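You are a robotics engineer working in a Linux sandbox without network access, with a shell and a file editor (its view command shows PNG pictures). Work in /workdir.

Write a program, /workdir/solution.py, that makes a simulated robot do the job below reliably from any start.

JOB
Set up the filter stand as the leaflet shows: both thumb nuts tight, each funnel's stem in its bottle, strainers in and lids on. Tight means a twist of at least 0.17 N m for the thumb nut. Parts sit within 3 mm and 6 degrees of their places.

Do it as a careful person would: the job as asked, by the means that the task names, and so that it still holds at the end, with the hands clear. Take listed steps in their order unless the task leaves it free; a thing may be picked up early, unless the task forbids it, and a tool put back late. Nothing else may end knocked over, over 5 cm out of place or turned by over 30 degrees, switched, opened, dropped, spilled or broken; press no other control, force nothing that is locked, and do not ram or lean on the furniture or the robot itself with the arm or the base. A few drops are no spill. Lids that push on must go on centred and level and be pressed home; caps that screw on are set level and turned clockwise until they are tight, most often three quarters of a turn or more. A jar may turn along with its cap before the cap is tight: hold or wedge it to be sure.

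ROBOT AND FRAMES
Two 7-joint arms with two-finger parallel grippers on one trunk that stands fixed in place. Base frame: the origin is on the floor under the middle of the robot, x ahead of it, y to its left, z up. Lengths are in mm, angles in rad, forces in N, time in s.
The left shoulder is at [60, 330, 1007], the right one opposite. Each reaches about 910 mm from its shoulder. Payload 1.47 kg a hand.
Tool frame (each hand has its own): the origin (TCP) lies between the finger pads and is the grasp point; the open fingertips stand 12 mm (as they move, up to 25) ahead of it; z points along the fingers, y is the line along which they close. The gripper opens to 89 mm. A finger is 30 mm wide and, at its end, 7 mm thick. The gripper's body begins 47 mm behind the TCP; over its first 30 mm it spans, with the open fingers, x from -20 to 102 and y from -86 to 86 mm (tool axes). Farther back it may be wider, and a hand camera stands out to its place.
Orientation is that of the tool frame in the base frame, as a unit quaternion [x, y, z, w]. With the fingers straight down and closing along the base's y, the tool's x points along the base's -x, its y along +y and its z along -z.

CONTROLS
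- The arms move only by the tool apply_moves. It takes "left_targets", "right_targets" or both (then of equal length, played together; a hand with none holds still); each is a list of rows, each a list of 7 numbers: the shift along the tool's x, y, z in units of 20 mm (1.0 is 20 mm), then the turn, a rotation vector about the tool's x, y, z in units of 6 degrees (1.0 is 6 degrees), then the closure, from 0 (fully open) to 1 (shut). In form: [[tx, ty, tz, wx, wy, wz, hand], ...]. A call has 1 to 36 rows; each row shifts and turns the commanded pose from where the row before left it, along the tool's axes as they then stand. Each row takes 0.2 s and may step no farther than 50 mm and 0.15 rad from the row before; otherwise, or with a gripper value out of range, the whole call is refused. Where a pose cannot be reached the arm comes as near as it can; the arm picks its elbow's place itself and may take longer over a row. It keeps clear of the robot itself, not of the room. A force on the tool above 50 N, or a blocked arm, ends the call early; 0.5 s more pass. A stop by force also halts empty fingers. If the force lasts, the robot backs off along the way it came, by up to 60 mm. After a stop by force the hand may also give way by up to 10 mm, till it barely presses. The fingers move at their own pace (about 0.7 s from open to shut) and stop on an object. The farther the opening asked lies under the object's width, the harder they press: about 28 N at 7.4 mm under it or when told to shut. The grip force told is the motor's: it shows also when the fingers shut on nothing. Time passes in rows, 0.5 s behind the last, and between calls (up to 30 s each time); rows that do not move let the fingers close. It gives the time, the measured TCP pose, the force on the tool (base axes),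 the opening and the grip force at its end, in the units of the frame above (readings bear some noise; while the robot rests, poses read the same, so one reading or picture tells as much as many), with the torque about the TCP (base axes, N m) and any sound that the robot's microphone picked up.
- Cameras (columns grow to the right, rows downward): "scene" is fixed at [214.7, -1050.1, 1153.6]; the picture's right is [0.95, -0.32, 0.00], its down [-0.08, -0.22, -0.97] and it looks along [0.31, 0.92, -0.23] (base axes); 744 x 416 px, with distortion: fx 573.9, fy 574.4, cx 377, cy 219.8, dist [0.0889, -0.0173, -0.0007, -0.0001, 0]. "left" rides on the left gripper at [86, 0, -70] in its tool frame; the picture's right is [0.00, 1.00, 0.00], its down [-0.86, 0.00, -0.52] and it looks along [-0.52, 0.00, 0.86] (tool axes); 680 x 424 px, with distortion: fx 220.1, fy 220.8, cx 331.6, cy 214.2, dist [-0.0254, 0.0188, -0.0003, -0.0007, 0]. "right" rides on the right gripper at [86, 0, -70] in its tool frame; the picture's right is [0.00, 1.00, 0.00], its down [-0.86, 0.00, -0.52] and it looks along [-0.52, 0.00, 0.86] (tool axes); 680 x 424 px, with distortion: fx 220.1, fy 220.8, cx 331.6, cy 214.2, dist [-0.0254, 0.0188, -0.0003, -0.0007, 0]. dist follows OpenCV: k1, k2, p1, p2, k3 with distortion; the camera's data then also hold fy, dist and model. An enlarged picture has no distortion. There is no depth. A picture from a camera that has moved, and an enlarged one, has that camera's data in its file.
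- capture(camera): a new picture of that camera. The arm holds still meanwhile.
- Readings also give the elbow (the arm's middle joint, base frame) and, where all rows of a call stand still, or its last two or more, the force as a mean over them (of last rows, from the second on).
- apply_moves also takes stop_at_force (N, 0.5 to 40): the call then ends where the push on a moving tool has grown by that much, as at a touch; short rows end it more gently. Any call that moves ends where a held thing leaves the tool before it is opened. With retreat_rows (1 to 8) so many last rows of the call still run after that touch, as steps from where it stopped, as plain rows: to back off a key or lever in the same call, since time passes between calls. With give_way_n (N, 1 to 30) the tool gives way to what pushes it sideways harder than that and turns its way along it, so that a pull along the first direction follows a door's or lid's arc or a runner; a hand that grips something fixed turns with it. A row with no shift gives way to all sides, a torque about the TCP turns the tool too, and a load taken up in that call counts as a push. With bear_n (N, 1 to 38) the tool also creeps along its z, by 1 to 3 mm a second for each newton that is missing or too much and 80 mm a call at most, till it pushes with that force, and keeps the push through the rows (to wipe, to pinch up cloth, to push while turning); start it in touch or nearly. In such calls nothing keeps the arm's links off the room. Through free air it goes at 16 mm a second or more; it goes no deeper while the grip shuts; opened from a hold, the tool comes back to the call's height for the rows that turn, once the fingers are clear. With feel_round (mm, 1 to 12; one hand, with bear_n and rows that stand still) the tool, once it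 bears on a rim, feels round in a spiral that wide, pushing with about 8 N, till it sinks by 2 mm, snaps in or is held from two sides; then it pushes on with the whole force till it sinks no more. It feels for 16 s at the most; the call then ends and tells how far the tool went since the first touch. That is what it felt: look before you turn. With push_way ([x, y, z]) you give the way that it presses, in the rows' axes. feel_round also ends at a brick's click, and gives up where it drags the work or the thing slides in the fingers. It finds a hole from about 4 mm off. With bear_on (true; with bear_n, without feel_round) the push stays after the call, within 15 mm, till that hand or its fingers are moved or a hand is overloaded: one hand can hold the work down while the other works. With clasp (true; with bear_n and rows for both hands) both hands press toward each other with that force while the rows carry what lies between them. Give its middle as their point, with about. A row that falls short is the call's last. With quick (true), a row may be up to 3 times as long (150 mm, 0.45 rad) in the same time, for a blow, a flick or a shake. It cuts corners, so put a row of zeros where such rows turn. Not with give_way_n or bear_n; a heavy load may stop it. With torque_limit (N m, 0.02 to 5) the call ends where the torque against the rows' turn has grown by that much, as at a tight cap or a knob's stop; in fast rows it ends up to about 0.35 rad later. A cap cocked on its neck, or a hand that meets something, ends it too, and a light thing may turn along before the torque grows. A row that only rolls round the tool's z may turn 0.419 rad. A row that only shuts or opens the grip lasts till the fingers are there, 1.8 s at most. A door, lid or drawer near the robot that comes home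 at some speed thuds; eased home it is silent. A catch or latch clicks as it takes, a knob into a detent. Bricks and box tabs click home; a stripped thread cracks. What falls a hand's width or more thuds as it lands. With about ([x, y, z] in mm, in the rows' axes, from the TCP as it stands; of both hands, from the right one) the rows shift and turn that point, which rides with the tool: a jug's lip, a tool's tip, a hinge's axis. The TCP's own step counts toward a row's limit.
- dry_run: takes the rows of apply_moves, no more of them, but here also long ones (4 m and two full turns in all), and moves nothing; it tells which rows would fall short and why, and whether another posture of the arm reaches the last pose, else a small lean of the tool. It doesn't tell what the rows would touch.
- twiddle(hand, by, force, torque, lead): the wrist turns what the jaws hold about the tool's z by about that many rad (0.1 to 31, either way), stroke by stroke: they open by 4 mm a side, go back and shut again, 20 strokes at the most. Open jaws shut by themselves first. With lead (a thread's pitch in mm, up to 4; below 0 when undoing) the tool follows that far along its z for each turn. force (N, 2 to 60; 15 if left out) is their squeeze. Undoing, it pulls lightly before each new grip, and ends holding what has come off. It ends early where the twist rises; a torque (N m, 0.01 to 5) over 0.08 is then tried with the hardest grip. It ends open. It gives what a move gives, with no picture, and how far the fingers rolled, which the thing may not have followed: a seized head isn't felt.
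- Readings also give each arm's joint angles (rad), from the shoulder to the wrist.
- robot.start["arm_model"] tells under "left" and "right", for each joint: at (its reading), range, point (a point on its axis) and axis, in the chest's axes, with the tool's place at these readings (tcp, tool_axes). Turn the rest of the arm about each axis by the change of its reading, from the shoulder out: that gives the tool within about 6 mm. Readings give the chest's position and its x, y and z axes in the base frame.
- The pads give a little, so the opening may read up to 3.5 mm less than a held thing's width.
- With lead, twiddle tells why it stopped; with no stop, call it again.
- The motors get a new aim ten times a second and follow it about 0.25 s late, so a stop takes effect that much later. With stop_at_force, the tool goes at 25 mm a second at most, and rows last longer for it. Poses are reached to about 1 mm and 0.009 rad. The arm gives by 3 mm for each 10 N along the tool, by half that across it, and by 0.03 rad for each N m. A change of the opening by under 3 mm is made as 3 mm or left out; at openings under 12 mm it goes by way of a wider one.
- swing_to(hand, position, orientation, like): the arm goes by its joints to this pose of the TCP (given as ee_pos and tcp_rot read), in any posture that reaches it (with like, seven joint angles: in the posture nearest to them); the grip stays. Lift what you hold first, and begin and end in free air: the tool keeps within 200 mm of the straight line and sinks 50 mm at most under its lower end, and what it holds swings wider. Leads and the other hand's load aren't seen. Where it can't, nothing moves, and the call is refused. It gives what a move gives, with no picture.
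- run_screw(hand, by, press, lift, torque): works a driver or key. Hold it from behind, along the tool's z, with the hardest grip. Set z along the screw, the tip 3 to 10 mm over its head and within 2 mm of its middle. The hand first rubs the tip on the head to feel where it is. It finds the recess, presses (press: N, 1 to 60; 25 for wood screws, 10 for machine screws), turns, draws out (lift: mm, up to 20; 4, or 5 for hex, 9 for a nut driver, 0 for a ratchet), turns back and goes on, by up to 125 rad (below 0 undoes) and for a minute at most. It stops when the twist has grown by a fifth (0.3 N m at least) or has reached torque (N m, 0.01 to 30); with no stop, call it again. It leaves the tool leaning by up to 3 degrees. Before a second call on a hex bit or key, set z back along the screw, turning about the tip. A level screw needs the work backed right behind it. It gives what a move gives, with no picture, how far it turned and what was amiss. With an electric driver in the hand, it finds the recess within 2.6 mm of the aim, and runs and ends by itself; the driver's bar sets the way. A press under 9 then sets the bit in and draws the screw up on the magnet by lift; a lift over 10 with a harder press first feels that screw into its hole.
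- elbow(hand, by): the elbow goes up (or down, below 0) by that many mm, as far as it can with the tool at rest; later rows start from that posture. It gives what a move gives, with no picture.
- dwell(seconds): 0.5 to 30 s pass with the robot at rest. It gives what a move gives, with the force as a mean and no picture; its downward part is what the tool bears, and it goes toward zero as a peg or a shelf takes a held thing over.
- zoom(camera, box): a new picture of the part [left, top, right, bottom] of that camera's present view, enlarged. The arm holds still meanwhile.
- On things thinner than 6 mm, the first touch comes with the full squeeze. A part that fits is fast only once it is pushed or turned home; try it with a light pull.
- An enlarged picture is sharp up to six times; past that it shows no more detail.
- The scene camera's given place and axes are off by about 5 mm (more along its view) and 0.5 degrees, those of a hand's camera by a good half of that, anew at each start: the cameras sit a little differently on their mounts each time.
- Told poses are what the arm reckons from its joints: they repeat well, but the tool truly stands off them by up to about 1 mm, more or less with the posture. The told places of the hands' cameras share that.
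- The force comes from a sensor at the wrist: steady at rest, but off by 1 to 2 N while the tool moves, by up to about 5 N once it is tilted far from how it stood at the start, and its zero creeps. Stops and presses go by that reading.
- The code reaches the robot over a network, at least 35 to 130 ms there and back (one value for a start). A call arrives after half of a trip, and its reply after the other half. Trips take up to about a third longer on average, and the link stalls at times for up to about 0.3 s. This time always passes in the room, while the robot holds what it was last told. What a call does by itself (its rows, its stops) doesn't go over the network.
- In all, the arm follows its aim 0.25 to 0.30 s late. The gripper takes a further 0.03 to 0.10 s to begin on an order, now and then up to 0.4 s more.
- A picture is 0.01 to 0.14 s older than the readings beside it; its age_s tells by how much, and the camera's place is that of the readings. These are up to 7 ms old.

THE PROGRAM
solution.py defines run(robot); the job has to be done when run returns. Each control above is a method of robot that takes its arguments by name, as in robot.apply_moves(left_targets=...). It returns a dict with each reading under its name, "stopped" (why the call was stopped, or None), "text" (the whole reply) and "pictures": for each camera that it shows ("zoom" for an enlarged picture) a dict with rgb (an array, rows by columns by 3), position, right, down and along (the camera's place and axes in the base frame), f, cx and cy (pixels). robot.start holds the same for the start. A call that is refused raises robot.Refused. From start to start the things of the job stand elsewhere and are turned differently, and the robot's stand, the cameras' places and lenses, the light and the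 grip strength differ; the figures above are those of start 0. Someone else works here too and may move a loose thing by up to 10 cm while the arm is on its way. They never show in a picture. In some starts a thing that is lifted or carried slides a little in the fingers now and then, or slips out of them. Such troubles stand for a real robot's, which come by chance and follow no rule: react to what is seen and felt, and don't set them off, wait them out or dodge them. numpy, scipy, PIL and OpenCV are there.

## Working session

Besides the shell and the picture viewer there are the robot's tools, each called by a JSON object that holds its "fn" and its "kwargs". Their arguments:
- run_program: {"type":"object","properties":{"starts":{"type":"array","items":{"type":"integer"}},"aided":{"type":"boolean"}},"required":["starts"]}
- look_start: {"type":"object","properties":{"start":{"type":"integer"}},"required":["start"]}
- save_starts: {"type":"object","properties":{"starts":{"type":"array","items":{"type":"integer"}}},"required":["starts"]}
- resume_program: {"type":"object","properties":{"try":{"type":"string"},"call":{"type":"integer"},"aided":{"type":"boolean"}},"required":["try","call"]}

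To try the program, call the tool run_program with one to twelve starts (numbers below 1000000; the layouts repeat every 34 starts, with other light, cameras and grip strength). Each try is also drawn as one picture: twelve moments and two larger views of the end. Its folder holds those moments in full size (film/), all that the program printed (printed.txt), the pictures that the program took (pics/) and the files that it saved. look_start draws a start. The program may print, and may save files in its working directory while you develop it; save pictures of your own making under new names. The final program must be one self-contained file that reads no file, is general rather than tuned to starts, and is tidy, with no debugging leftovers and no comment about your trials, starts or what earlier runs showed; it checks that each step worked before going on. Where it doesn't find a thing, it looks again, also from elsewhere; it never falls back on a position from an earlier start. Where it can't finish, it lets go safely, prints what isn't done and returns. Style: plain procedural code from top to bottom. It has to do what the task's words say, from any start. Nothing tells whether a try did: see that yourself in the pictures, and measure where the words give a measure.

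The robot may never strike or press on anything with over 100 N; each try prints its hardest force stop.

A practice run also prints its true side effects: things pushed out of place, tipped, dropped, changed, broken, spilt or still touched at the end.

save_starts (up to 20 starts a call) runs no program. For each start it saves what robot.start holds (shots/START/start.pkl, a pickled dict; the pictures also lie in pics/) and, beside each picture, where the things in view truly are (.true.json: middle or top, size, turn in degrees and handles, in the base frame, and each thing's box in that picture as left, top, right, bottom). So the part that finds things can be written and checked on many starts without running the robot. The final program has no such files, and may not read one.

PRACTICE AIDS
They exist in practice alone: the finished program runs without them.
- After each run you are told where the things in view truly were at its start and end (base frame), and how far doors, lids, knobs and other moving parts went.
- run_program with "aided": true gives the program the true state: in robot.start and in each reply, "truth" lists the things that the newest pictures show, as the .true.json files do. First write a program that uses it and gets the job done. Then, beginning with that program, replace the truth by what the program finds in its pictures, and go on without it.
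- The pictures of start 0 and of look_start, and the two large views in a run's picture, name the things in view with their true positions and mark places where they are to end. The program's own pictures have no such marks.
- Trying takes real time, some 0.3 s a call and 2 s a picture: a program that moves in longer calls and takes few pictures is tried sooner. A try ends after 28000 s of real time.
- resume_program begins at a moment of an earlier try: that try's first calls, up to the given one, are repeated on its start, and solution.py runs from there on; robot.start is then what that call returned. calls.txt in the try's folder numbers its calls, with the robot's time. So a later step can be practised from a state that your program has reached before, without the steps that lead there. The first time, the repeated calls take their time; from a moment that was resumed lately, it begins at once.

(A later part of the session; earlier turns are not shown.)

```bash
cd /workdir && cat src/40_arm.py src/50_plan.py
```

```text
# ---------------------------------------------------------------- the arms

class Trouble(Exception):
    """A step did not work."""


state = SimpleNamespace()


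def call(control, **arguments):
    reply = getattr(state.robot, control)(**arguments)
    if "left_ee_pos" in reply:
        state.reading = reply
    return reply


def tool_of(hand):
    pose = frame(state.reading[hand + "_ee_pos"])
    pose[:3, :3] = Rotation.from_quat(state.reading[hand + "_tcp_rot"]).as_matrix()
    return pose


def width_of(hand):
    return state.reading[hand + "_gripper_width"]


def force_of(hand):
    return np.array(state.reading[hand + "_force"])


def joints_of(hand):
    return np.array(state.reading[hand + "_joint angles"])


def tool_pose(position, heading, tilt=0.0):
    """Fingers down, the camera on the side of the heading, and the fingers leaning that way by tilt."""
    return frame(position, (0, 0, heading)) @ np.diag([1.0, -1.0, -1.0, 1.0]) @ frame(turn=(0, tilt, 0))


def heading_of(tool):
    return np.arctan2(tool[0, 1], -tool[1, 1])


def shoulder(hand):
    return state.chest + state.model[hand]["point"][0]


def bearing(hand, point):
    x, y, _ = point - shoulder(hand)
    return np.arctan2(y, x)


def forward(hand, joints):
    """The tool's pose, the joints' axes and a point on each."""
    model = state.model[hand]
    axes, points = np.array(model["axis"]), np.array(model["point"])
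    turns = Rotation.from_rotvec(axes * (joints - model["at"])[:, None]).as_matrix()
    turn, shift = np.eye(3), state.chest
    for i in range(7):
        own_shift = points[i] - turns[i] @ points[i]
        axes[i], points[i] = turn @ axes[i], turn @ points[i] + shift
        turn, shift = turn @ turns[i], shift + turn @ own_shift
    pose = np.eye(4)
    pose[:3, :3], pose[:3, 3] = turn @ np.array(model["tool_axes"]).T, turn @ model["tcp"] + shift
    return pose, axes, points


def follow(hand, joints, goal, rounds=2, upright_elbow=False):
    """Joint angles for a pose by least change, as the arm finds them, or with the elbow up and off the wall."""
    for _ in range(rounds):
        pose, axes, points = forward(hand, joints)
        effect = np.vstack([np.cross(axes, pose[:3, 3] - points).T / 300, axes.T])
        error = np.r_[(goal[:3, 3] - pose[:3, 3]) / 300, turn_of(goal @ inverse(pose))]
        if upright_elbow:
            side = np.cross(UP, points[4] - points[0])
            side /= norm(side)
            row = np.r_[np.cross(axes[:3], points[3] - points[:3]) @ side, np.zeros(4)]
            effect = np.vstack([effect, row / 300])
            aside = (points[3] - points[0]) @ side
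            error = np.r_[error, (-np.clip(points[3, 1] - aside * side[1] - 285, 0, 50) - aside) / 300]
        step = effect.T @ np.linalg.solve(effect @ effect.T + 1e-4 * np.eye(len(error)), error)
        joints = joints + step / max(1.0, abs(step).max() / 0.4)
    return joints


def posture(hand, goal):
    """The wanted joint angles at a pose."""
    mirror = -1 if hand == "left" else 1
    azimuth = bearing(hand, goal[:3, 3])
    seed = np.array([mirror * azimuth, 0.4, 0, 1.5, 0, 1.0, -mirror * wrap(heading_of(goal) - azimuth)])
    return follow(hand, seed, goal, 12, upright_elbow=True)


def comfortable(hand, joints, goal):
    """Whether these joint angles reach the pose well inside their ranges and away from singular postures."""
    low, high = np.array(state.model[hand]["range"]).T
    return (norm(forward(hand, joints)[0][:3, 3] - goal[:3, 3]) < 3 and 0.47 < joints[3] < 2.9 and joints[5] > 0.17
            and (joints > low + 0.12).all() and (joints < high - 0.12).all())


def stretch(hand, tool):
    """How far the wrist is from the shoulder; the arm spans 635 at the most."""
    way = tool[:3, 3] - 247 * tool[:3, 2] - shoulder(hand)
    along = way @ tool[:3, 2]
    return np.hypot(along, norm(way - along * tool[:3, 2]) - 76)


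def within_reach(hand, tool, limit=625.0):
    """The pose, drawn level toward the shoulder as far as the arm's length asks."""
    for _ in range(4):
        azimuth = bearing(hand, tool[:3, 3])
        excess = max(0.0, stretch(hand, tool) - limit)
        tool = shifted(tool, -excess * np.array([np.cos(azimuth), np.sin(azimuth), 0]))
    return tool


def between(hand, start, goal, step=40.0, turn=0.14, wrist=None):
    """Poses from start to goal; the wrist rolls the way that its range allows."""
    azimuths = [bearing(hand, pose[:3, 3]) for pose in (start, goal)]
    first = wrap(heading_of(start) - azimuths[0])
    if wrist is not None:
        first = wrist + wrap(first - wrist)
    headings = [azimuths[0] + first, azimuths[1] + wrap(heading_of(goal) - azimuths[1])]
    if abs(wrap(headings[1] - headings[0])) < 0.2:
        headings[1] = headings[0] + wrap(headings[1] - headings[0])
    leans = [inverse(tool_pose(pose[:3, 3], heading)) @ pose for pose, heading in zip((start, goal), headings)]
    change, roll = turn_of(inverse(leans[0]) @ leans[1]), headings[1] - headings[0]
    shift = goal[:3, 3] - start[:3, 3]
    count = int(np.ceil(max(norm(shift) / step, np.hypot(roll, norm(change)) / turn, 1)))
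    return [tool_pose(start[:3, 3] + t * shift, headings[0] + t * roll) @ leans[0] @ frame(turn=t * change)
            for t in np.arange(1, count + 1) / count]


def rows_for(start, poses, closure):
    steps = [inverse(a) @ b for a, b in zip([start] + poses, poses)]
    return [[*map(float, step[:3, 3] / 20), *map(float, turn_of(step) / (6 * DEG)), closure] for step in steps]


def drive(hand, poses, **options):
    """Moves through the poses; tells why the move was stopped, or None."""
    rows = rows_for(tool_of(hand), poses, state.closure[hand])
    size = int(np.ceil(len(rows) / np.ceil(len(rows) / 36)))
    for i in range(0, len(rows), size):
        if call("apply_moves", **{hand + "_targets": rows[i:i + size]}, **options)["stopped"]:
            break
    return state.reading["stopped"]


def slide(hand, goal, step=30.0, rest=1, **options):
    """Moves straight to a pose near by."""
    poses = between(hand, tool_of(hand), goal, step, 0.1)
    return drive(hand, poses + poses[-1:] * rest, **options)


def settle(hand, goal, point=None, tolerance=0.35):
    """Moves to a pose near by and corrects until a point that rides with the tool is where it should be."""
    point = np.array([0, 0, 15.0]) if point is None else point
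    for _ in range(4):
        tool = tool_of(hand)
        miss = carry(goal, point) - carry(tool, point)
        askew = norm(turn_of(inverse(tool) @ goal))
        if norm(miss) < tolerance and askew < 0.5 * DEG:
            break
        if slide(hand, goal if askew > 0.3 * DEG else shifted(tool, miss)):
            raise Trouble(f"the {hand} hand met something: {state.reading['stopped']}")


def set_opening(hand, width, rest=2):
    state.closure[hand] = float(np.clip(1 - width / 88.8, 0, 1))
    call("apply_moves", **{hand + "_targets": [[0.0] * 6 + [state.closure[hand]]] * rest})


# ---------------------------------------------------------------- keeping clear of things

def thing(kind, pose):
    return SimpleNamespace(kind=kind, pose=pose, placed=False)


def box_points(low, high, spacing):
    axes = [np.linspace(a, b, int(np.ceil((b - a) / spacing)) + 1) for a, b in zip(low, high)]
    points = np.stack(np.meshgrid(*axes), axis=-1).reshape(-1, 3)
    return points[((points == low) | (points == high)).any(axis=1)]


def hand_points(width):
    return np.vstack([box_points(low, high, 8 if high[2] > -30 else 14) for low, high in hand_boxes(width)])


def part_points(kind):
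    points = []
    for body in SHAPES[kind]:
        for z in np.linspace(body.z[0], body.z[-1], int((body.z[-1] - body.z[0]) / 12) + 2) if body.solid else ():
            a, b = np.interp(z, body.z, body.a), np.interp(z, body.z, body.b)
            angle = np.arange(12) * np.pi / 6
            points.append(np.c_[a * np.cos(angle), a * np.sin(angle), z + 0 * angle] if body.round
                          else box_points(np.array([-a, -b, z]), np.array([a, b, z]), 12))
    return np.vstack(points)


def gap_to(item, points):
    """The least distance from the points to a thing, its holes taken as filled."""
    x, y, z = carry(inverse(item.pose), points).T
    gap = np.inf
    for body in SHAPES[item.kind]:
        if body.solid:
            a, b = np.interp(z, body.z, body.a), np.interp(z, body.z, body.b)
            side = np.hypot(x, y) - a if body.round else np.maximum(abs(x) - a, abs(y) - b)
            beyond = np.maximum(body.z[0] - z, z - body.z[-1])
            gaps = np.where((side > 0) & (beyond > 0), np.hypot(side, beyond), np.maximum(side, beyond))
            gap = min(gap, gaps.min())
    return gap


def clearance(points, items):
    low, high = points.min(axis=0) - 140, points.max(axis=0) + 140
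    near = [item for item in items if ((item.pose[:2, 3] > low[:2]) & (item.pose[:2, 3] < high[:2])).all()]
    points = points[points[:, 2] < TABLE + 260]
    return min([gap_to(item, points) for item in near if len(points)] + [100.0])


def room_clearance(points, near):
    """The gap to the side wall and the leaflet, both taken to stand as close behind the parts as they can."""
    wall = max([480.0] + [item.pose[1, 3] + 100 for item in state.things])
    leaflet = max(near[0] + 45, carry(state.base.pose, part_points("base"))[:, 0].max() + 20)
    return min(wall - points[:, 1].max(), (leaflet + 0.45 * (points[:, 2] - TABLE) - points[:, 0]).min())


def route(hand, goal):
    """The lowest way to a pose that keeps the hand and its load above the things between."""
    start, held = tool_of(hand), state.held[hand]
    points = hand_points(width_of(hand))[::3]
    if held:
        points = np.vstack([points, carry(held.in_hand, part_points(held.kind))])
    items = [item for item in state.things if item is not held]
    wrist = joints_of(hand)[6] * (1 if hand == "left" else -1)
    ends = [clearance(carry(pose, points), items) for pose in (start, goal)]
    drop = max(pose[2, 3] - carry(pose, points)[:, 2].min() for pose in (start, goal))
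    short = norm(goal[:2, 3] - start[:2, 3]) < 30 and norm(turn_of(inverse(start) @ goal)) < 0.3
    floor = min(start[2, 3], goal[2, 3]) if short else TABLE + (120 if state.surveyed else 200) + drop
    best = None
    for height in floor + np.arange(0, 200, 15):
        tops = [within_reach(hand, shifted(pose, max(0, height - pose[2, 3]) * UP), max(628, stretch(hand, pose)))
                for pose in (start, goal)]
        up = [shifted(start, (tops[0][:3, 3] - start[:3, 3]) * t) for t in steps_between(start, tops[0])]
        down = [shifted(tops[1], (goal[:3, 3] - tops[1][:3, 3]) * t) for t in steps_between(tops[1], goal)]
        limit = max(628, stretch(hand, start), stretch(hand, goal))
        over = [within_reach(hand, pose, limit) for pose in between(hand, tops[0], tops[1], 30, wrist=wrist)]
        margin = min(clearance(carry(pose, points), items) - min(16, end - 2)
                     for poses, end in ((up, ends[0]), (over, max(ends) if not short else min(ends)), (down, ends[1]))
                     for pose in poses)
        if best is None or margin > best[0] + 1:
            best = margin, up + over + down
        if margin >= 0:
            break
    if best[0] < -10:
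        raise Trouble(f"no clear way for the {hand} hand")
    return best[1]


def steps_between(start, goal):
    count = int(np.ceil(norm(goal[:3, 3] - start[:3, 3]) / 30 - 0.01))
    return np.arange(1, count + 1) / max(count, 1)


def raise_elbow(hand):
    """Swivels the elbow back to its wanted place, with the tool at rest."""
    tool, joints = tool_of(hand), joints_of(hand)
    wanted = follow(hand, joints, tool, 12, upright_elbow=True)
    off = norm(forward(hand, wanted)[2][3] - forward(hand, joints)[2][3])
    if off > 30 and comfortable(hand, wanted, tool):
        try:
            call("swing_to", hand=hand, position=state.reading[hand + "_ee_pos"],
                 orientation=state.reading[hand + "_tcp_rot"], like=[float(angle) for angle in wanted])
        except state.robot.Refused:
            pass


def travel(hand, goal):
    """Takes a hand to a pose in free air, with the other hand out of the way."""
    other = HANDS[1 - HANDS.index(hand)]
    if state.busy == other:
        state.busy = None
        travel(other, park_pose(other))
    state.busy = hand
    if drive(hand, route(hand, goal) + [goal]):
        raise Trouble(f"the {hand} hand met something: {state.reading['stopped']}")
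    points = carry(tool_of(hand), hand_points(width_of(hand)))
    if clearance(points, state.things) > 25 and points[:, 2].min() > TABLE + 130 and not state.held[hand]:
        raise_elbow(hand)


def park_pose(hand):
    return tool_pose((430, 320, 1100) if hand == "left" else (420, -470, 1100), 0.0)


# ---------------------------------------------------------------- choosing a grip

# The width across the grip, the height of the fingertips on the part, and that of its top.
GRIPS = {"bottle": (48, 38, 92), "post": (14, 112, 170), "bridge": (58, 1.5, 12), "nut": (24, 1.8, 13),
         "funnel": (54, 70, 82), "strainer": (54, 40.5, 51), "lid": (14, 11.5, 27)}


def grip_on(kind, pose, heading, tilt, along=0.0):
    """The tool's pose when it holds a part that stands at this pose; heading is in the part's frame."""
    width, tips, _ = GRIPS[kind]
    edge = -7.0 * min(1.0, tilt / (25 * DEG)) * (kind != "bridge")
    crossing = (along, 0, tips + (edge + 15) * np.sin(tilt))
    return pose @ tool_pose(crossing, heading, tilt) @ frame((-edge, 0, -tip_reach(width)))


def grip_cost(hand, kind, tool, tilt, opening, lift, items):
    """How awkward it is to work at this pose and up to lift above it; inf where it can't be done."""
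    swing = abs(wrap(heading_of(tool) - bearing(hand, tool[:3, 3])))
    reach = max(stretch(hand, tool), stretch(hand, shifted(tool, lift * UP)))
    if swing > (150 if tilt == 0 else 75) * DEG or reach > 633:
        return np.inf
    points = carry(tool @ frame((0, 0, 0)), hand_points(opening))
    gap = clearance(np.vstack([points, points[points[:, 2] < tool[2, 3] + 70] + 25 * UP]), items)
    room = room_clearance(points, tool[:3, 3])
    if gap < 0.5 or room < -15:
        return np.inf
    return (20 / (gap + 1) + max(0, 25 - room) / 8 + max(0, reach - 600) / 15 + (swing / (150 * DEG)) ** 2 * 0.7
            + 4 * clutter(points))


def clutter(points):
    return 0.0


def choose_grip(part, goal, hands=HANDS):
    """The hand, the tool's pose at the part and that at its goal with which the part is best moved."""
    kind = part.kind
    width, tips, top = GRIPS[kind]
    step = {"post": 90, "bridge": 180}.get(kind, 15) * DEG
    sides = [(hand, tilt * DEG, along) for hand in hands for tilt in (0, 12, 24, 36, 48)
             for along in ((0, -20, 20, -40, 40) if kind == "bridge" else (0,))]
    items = [item for item in state.things if item is not part]
    around = [item for item in items if not (item.kind == "bridge" and item.placed and kind != "post")]
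    options = []
    for hand, tilt, along in sides:
        picks, places = [], []
        for heading in np.arange(0, 2 * np.pi - 0.01, step):
            way = along * np.cos(heading)
            tool = grip_on(kind, part.pose, heading, tilt, way)
            picks.append((grip_cost(hand, kind, tool, tilt, width + 16, top - tips + 25, items), tool))
            tool = grip_on(kind, goal, heading, tilt, way)
            cost = grip_cost(hand, kind, tool, tilt, width + 9, ENTRY[kind] + 15, around)
            places.append((cost + (stroke_cost(hand, tool, goal) if kind == "nut" else 0), tool))
        for pick, place in itertools.product(*[sorted(poses, key=lambda pose: pose[0])[:3]
                                               for poses in (picks, places)]):
            options.append((pick[0] + place[0] + tilt / (12 * DEG) + abs(along) / 20, hand, pick[1], place[1]))
    for cost, hand, pick, place in sorted(options, key=lambda option: option[0]):
        if cost < np.inf and all(comfortable(hand, posture(hand, tool), tool) for tool in (pick, place)):
            return hand, pick, place
    raise Trouble(f"no grip reaches the {kind} and its place")


# How far a part goes down from where it enters until it sits.
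ENTRY = {"bottle": 5, "post": 18, "bridge": 24, "nut": 12, "funnel": 68, "strainer": 38, "lid": 6}


def stroke_cost(hand, tool, goal):
    ends = [turned(shifted(tool, 12 * UP), angle * DEG * UP, goal[:3, 3]) for angle in (-40, 40)]
    return 0.0 if max(stretch(hand, end) for end in ends) < 630 else np.inf
```

```bash
cd /workdir && cat src/60_look.py dev.py e2.py lib.py dbg.py sf.py
```

```text
# ---------------------------------------------------------------- looking

def hand_view(hand, picture):
    view = make_view(picture, state.correction[hand], width=width_of(hand))
    view.hand, view.tool = hand, view.told @ inverse(state.mount[hand])
    return view


def capture(hand):
    return hand_view(hand, call("capture", camera=hand)["pictures"][hand])


def close_up(hand, points, margin=8.0):
    """An enlarged picture that takes in the points."""
    lens = state.lens[hand]
    lens.pose = tool_of(hand) @ state.mount[hand] @ state.correction[hand]
    pixels, depth = project(lens, points)
    size = np.array(lens.rgb.shape[1::-1], float)
    pixels = np.clip(pixels[depth > 10] if (depth > 10).any() else size[None] / 2, 0, size)
    border = margin * lens.fx / max(depth.min(), 80)
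    half = size * np.clip(((np.ptp(pixels, axis=0) / 2 + border) / size).max(), 1 / 11, 0.5)
    middle = np.clip((pixels.min(axis=0) + pixels.max(axis=0)) / 2, half, size - half)
    box = [int(value) for value in (*(middle - half), *(middle + half))]
    return hand_view(hand, call("zoom", camera=hand, box=box)["pictures"]["zoom"])


def look_at(hand, kind, pose, margin=8.0):
    return close_up(hand, carry(pose, part_points(kind)), margin)


def viewpoint(hand, point, swing, tilt, height, aside=0.0):
    """A tool pose at that height from which the hand's camera looks at a point."""
    heading = bearing(hand, point) + swing
    tool = tool_pose((0, 0, height), heading, tilt)
    camera = tool @ state.mount[hand]
    axis = camera[:3, 2] - 0.2 * camera[:3, 1]
    spot = camera[:3, 3] + axis * (point[2] - camera[2, 3]) / axis[2] + aside * camera[:3, 0]
    return within_reach(hand, shifted(tool, (point - spot) * (1, 1, 0)), 610)


def calibrate(hand):
    """Finds how the hand's camera truly sits, from the base seen from several sides."""
    base, seen = state.base, []
    for swing, tilt, height in ((-100, 0, 975), (-30, 22, 975), (35, 22, 975), (100, 0, 975)):
        travel(hand, viewpoint(hand, carry(base.pose, (0, 0, 24)), swing * DEG, tilt * DEG, height))
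        view = look_at(hand, "base", base.pose, 14)
        pose, score, length = fit("base", base.pose, [view], free(9, 9, 6, 1, 1, 2))
        if score > 0.3 and length > 700:
            seen.append((view.told, inverse(view.pose) @ pose))
    if len(seen) < 3:
        raise Trouble("the base is not seen well")

    def misses(values):
        correction, pose = frame(values[:3], values[3:6]), upright(*values[6:8], TABLE, values[8])
        errors = [inverse(pose) @ told @ correction @ in_camera for told, in_camera in seen]
        return np.concatenate([np.r_[error[:3, 3] / 0.4, turn_of(error) / (0.15 * DEG)] for error in errors]
                              + [values[:3] / 3, values[3:6] / (0.3 * DEG)])

    guess = np.r_[np.zeros(6), base.pose[:2, 3], yaw_of(base.pose)]
    result = optimize.least_squares(misses, guess, loss="soft_l1", x_scale="jac")
    state.correction[hand] = frame(result.x[:3], result.x[3:6])
    base.pose = upright(*result.x[6:8], TABLE, result.x[8])
    return result


def begin(robot):
    start = robot.start
    state.robot, state.reading, state.model = robot, start, start["arm_model"]
    state.chest = np.array(start["chest position"], float)
    state.closure, state.held = dict.fromkeys(HANDS, 0.0), dict.fromkeys(HANDS)
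    state.correction = {hand: np.eye(4) for hand in HANDS}
    state.lens = {hand: make_view(start["pictures"][hand], np.eye(4)) for hand in HANDS}
    state.mount = {hand: inverse(tool_of(hand)) @ state.lens[hand].told for hand in HANDS}
    state.things, state.base, state.busy, state.surveyed = [], None, None, False


# ======== development wrapper
import pickle as _pk, time as _tm
LOG=[]; VERBOSE=[True]
np.set_printoptions(suppress=True,linewidth=250,precision=2)
def pstr(p): return '%s r%s'%(p[:3,3].round(2),(turn_of(p)/DEG).round(2))
_call=call
def call(control,**k):
    r=_call(control,**k); state.n=getattr(state,'n',0)+1
    ex=[l for l in r['text'].split('\n') if not l.startswith(('left_','right_','time','chest','left joints','right joints','stops so','hardest'))]
    if control not in('zoom','capture') and (VERBOSE[0] or ex):
        h=k.get('hand') or ('left' if 'left_targets' in k else 'right' if 'right_targets' in k else state.busy or 'right')
        print('   #%d %.0fs %s %s'%(state.n,r['time'],control[:5],h[0]),len(k.get(h+'_targets',[])),r[h+'_ee_pos'],'F',r[h+'_force'],'T',r[h+'_torque'],'w',r[h+'_gripper_width'],'Ey',int(r[h+'_elbow'][1]),'J',np.round(r[h+'_joint angles'][3:],2),ex or '')
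    return r
_make_view=make_view
def make_view(*a,**k):
    v=_make_view(*a,**k); v.n=getattr(state,'n',0); return v
_fit=fit
def fit(kind,pose,views,freedom,others=(),**k):
    r=_fit(kind,pose,views,freedom,others,**k)
    if getattr(state,'quiet',0): return r
    LOG.append(dict(kind=kind,start=pose,views=views,freedom=np.array(freedom),others=[SimpleNamespace(kind=o.kind,pose=o.pose.copy()) for o in others],k=k,result=r))
    print('  fit%d @%d'%(len(LOG)-1,views[-1].n),kind,pstr(r[0]),'d',(r[0]-pose)[:3,3].round(1),'s %.2f n %d'%r[1:])
    return r
EXTRA={}
def dump():
    vs={id(v):v for e in LOG for v in e['views']}
    for l in EXTRA.values():
        if isinstance(l,list): vs.update({id(v):v for v in l if hasattr(v,'rgb')})
    for v in vs.values():
        v.slopes=None
        for a in ('cache',):
            if hasattr(v,a): delattr(v,a)
        if v.rgb.ndim==3: v.rgb=cv2.imencode('.jpg',v.rgb,[1,97,cv2.IMWRITE_JPEG_SAMPLING_FACTOR,cv2.IMWRITE_JPEG_SAMPLING_FACTOR_444])[1].ravel()
    _pk.dump((LOG,EXTRA),open('log.pkl','wb'))
NAMES={'filter stand base':'base','funnel bridge':'bridge','square post':'post','catch bottle':'bottle','plastic funnel':'funnel','cone strainer':'strainer','strainer lid':'lid','thumb nut':'nut','funnel rack':'rack'}
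def true_things(tr):
    return [thing(NAMES[t['name']],upright(t['centre'][0],t['centre'][1],t['foot_top_z'][0],t['yaw']*DEG)) for t in tr if t['name'] in NAMES]
def seat(kind,s):
    x,z={'bottle':(36,19),'post':(88,6),'bridge':(0,152),'nut':(88,164),'funnel':(36,96),'strainer':(36,140),'lid':(36,185)}[kind]
    return state.base.pose@frame((s*x,0,z))
def move(part,s,hands=HANDS,after=None):
    kind=part.kind; width,tips,top=GRIPS[kind]; print('=====',kind,s)
    goal=seat(kind,s)
    hand,pick,place=choose_grip(part,goal,hands); print('grip',hand,heading_of(pick)/DEG,heading_of(place)/DEG,lean_of(pick@np.diag([1,-1,-1,1.]))/DEG)
    others=[t for t in state.things if t is not part]
    state.closure[hand]=1-(width+18)/88.8
    travel(hand,shifted(pick,(top-tips+25)*UP))
    v=look_at(hand,kind,part.pose)
    fr=free(5,5,0,0,0,2 if kind in('post','bridge') else 0)
    p,sc,n=fit(kind,part.pose,[v],fr,others)
    pick=p@inverse(part.pose)@pick; part.pose=p
    settle(hand,shifted(pick,(top-tips+8)*UP),tolerance=0.6)
    slide(hand,pick,15); settle(hand,pick)
    p,sc,n=fit(kind,part.pose,[look_at(hand,kind,part.pose)],fr,others)
    set_opening(hand,width+3,1); set_opening(hand,width-9,3)
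    part.in_hand=inverse(tool_of(hand))@part.pose; state.held[hand]=part
    slide(hand,shifted(tool_of(hand),(75 if kind=='funnel' and part.pose[2,3]>745 else 30)*UP),15)
    travel(hand,shifted(place,(ENTRY[kind]+8)*UP))
    hold=lambda: tool_of(hand)@part.in_hand
    part.pose=hold()
    v=look_at(hand,kind,hold(),12); t=tool_of(hand)
    p,sc,n=fit(kind,hold(),[v],free(4,1,4,0,4,0,t),others,pivot=carry(t,(0,0,15)))
    print('inhand change',pstr(inverse(part.in_hand)@inverse(t)@p)); part.in_hand=inverse(t)@p; part.pose=p
    if kind in('bottle','post'):
        b,sc,n=fit('base',state.base.pose,[look_at(hand,'base',state.base.pose),v],free(3,3,0,0,0,1),[t for t in state.things if t is not state.base]); state.base.pose=b
    elif kind=='bridge':
        for o in state.things:
            if o.kind=='post': fit('post',o.pose,[look_at(hand,'post',o.pose)],free(3,3),[t for t in state.things if t is not o])
        b,sc,n=fit('base',state.base.pose,[look_at(hand,'base',state.base.pose)],free(3,3,0,0,0,1),[t for t in state.things if t is not state.base]); state.base.pose=b
    else:
        o=[o for o in state.things if o.kind=='bridge'][0]
        b,sc,n=fit('bridge',o.pose,[look_at(hand,'bridge',o.pose),v],free(3,3,0,0,0,1),[t for t in state.things if t is not o]); o.pose=b; state.base.pose=b@frame((0,0,-152))
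    goal=seat(kind,s)
    k=min(range(360),key=lambda a:norm(turn_of(inverse(part.pose)@goal@frame(turn=a*DEG*UP))) if a%{'post':90,'bridge':180}.get(kind,1)==0 else 9)
    goal=goal@frame(turn=k*DEG*UP)
    place=goal@inverse(part.in_hand)
    settle(hand,shifted(place,(ENTRY[kind]+3)*UP),part.in_hand[:3,3])
    if ENTRY[kind]>30:
        slide(hand,shifted(place,12*UP),5,stop_at_force=5); settle(hand,shifted(place,12*UP),part.in_hand[:3,3])
    slide(hand,shifted(place,-3*UP),1.5,stop_at_force=5)
    print('depth miss',(tool_of(hand)-place)[:3,3])
    if after: after(hand,place)
    call('dwell',seconds=0.5)
    set_opening(hand,width+9,3); state.held[hand]=None; part.pose=goal; part.placed=True
    slide(hand,shifted(tool_of(hand),(top-tips+25)*UP),15)
    fit(kind,goal,[look_at(hand,kind,goal)],free(3,3,3),others)
def screw(hand,place):
    call('zoom',camera='scene',box=[330,200,500,300])
    for i in range(3):
        r=call('twiddle',hand=hand,by=31.,force=15,torque=0.25,lead=1.25); print((tool_of(hand)-place)[:3,3])
        call('zoom',camera='scene',box=[330,200,500,300])
        if r['stopped']: break
def run(robot):
  try:
    begin(robot); state.things=true_things(robot.start['truth']); state.base=[t for t in state.things if t.kind=='base'][0]
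    for h in HANDS: state.busy=None; travel(h,park_pose(h))
    for h in HANDS:
        r=calibrate(h); print('calib',h,r.x[:3],r.x[3:6]/DEG,r.x[6:8],r.x[8]/DEG,'\n',r.fun.reshape(-1,6))
    state.surveyed=True
    g=tool_of('right')
    for dx in (0.3,0.3,0.3,-0.3,-0.3,1,-1):
        g=shifted(g,(dx,dx,dx)); call('apply_moves',right_targets=rows_for(shifted(g,(-dx,-dx,-dx)),[g],0.)); print(pstr(tool_of('right')@inverse(g))[-22:],(tool_of('right')-g)[:3,3])
    call('dwell',seconds=1);print(pstr(tool_of('right')@inverse(g))[-22:],(tool_of('right')-g)[:3,3])
    for kind in('bottle','post','bridge','nut','funnel','strainer','lid'):
        ps=sorted([t for t in state.things if t.kind==kind],key=lambda t:-t.pose[1,3])
        for p,s in zip(ps,(-1,1)): move(p,s,after=screw if kind=='nut' else None)
  finally: dump()
import glob
for _f in sorted(glob.glob('/workdir/src/[1-8]*.py'))+['/workdir/dbg.py']: exec(compile(open(_f).read(),_f,'exec'))
import pickle,glob,time
def draw(view,items,sc=1.0,txt=''):
    im=cv2.resize(view.rgb[...,::-1].copy(),None,fx=sc,fy=sc,interpolation=cv2.INTER_AREA if sc<1 else cv2.INTER_CUBIC)
    for kind,pose,*o in items:
        P,_=outline(kind,carry(inverse(pose),view.pose[:3,3]),1.5); P=carry(pose,P)
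        s=in_sight(view,P,o[0] if o else ()); uv,_=project(view,P)
        for (u,v),k in zip((uv+0.5)*sc-0.5,s):
            if abs(u)<5000 and abs(v)<5000: cv2.circle(im,(int(round(u*8)),int(round(v*8))),6,(0,255,0) if k else (0,0,255),-1,cv2.LINE_AA,3)
    cv2.putText(im,txt,(3,14),0,0.45,(0,0,0),3);cv2.putText(im,txt,(3,14),0,0.45,(0,255,255),1)
    return im
def sheet(ims,cols,name='v/a.png'):
    h=max(i.shape[0] for i in ims); w=max(i.shape[1] for i in ims)
    M=np.zeros(((len(ims)+cols-1)//cols*h,cols*w,3),np.uint8)
    for k,i in enumerate(ims): M[k//cols*h:k//cols*h+i.shape[0],k%cols*w:k%cols*w+i.shape[1]]=i
    cv2.imwrite(name,M)
def pstr(p): return '%s r%s'%(p[:3,3].round(2),(turn_of(p)/DEG).round(2))
def oldview(p,corr=None):
    h=p['hand']; t=frame(p['read'][h+'_ee_pos']); t[:3,:3]=Rotation.from_quat(p['read'][h+'_tcp_rot']).as_matrix()
    return make_view(p,np.eye(4) if corr is None else corr,t,p['read'][h+'_gripper_width'])
np.set_printoptions(suppress=True,linewidth=200)
def load(run):
    LOG,EXTRA=pickle.load(open(glob.glob('/workdir/runs/%s*/log.pkl'%run)[0],'rb'))
    vs=[v for e in LOG for v in e['views']]+[v for l in EXTRA.values() if isinstance(l,list) for v in l if hasattr(v,'rgb')]
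    for v in vs:
        if v.rgb.ndim==1: v.rgb=cv2.imdecode(v.rgb,1)
    return LOG,EXTRA
# sf.py run cols scale idx...  (idx 'r12' = raw)
from lib import *
import sys
LOG,_=load(sys.argv[1]); ims=[]
for a in sys.argv[4:]:
    e=LOG[int(a.lstrip('r'))]
    ims.append(draw(e['views'][-1],[] if a[0]=='r' else [(e['kind'],e['result'][0],e['others'])],float(sys.argv[3]),'%s %s %.2f'%(a,e['kind'],e['result'][1])))
sheet(ims,int(sys.argv[2]))
```

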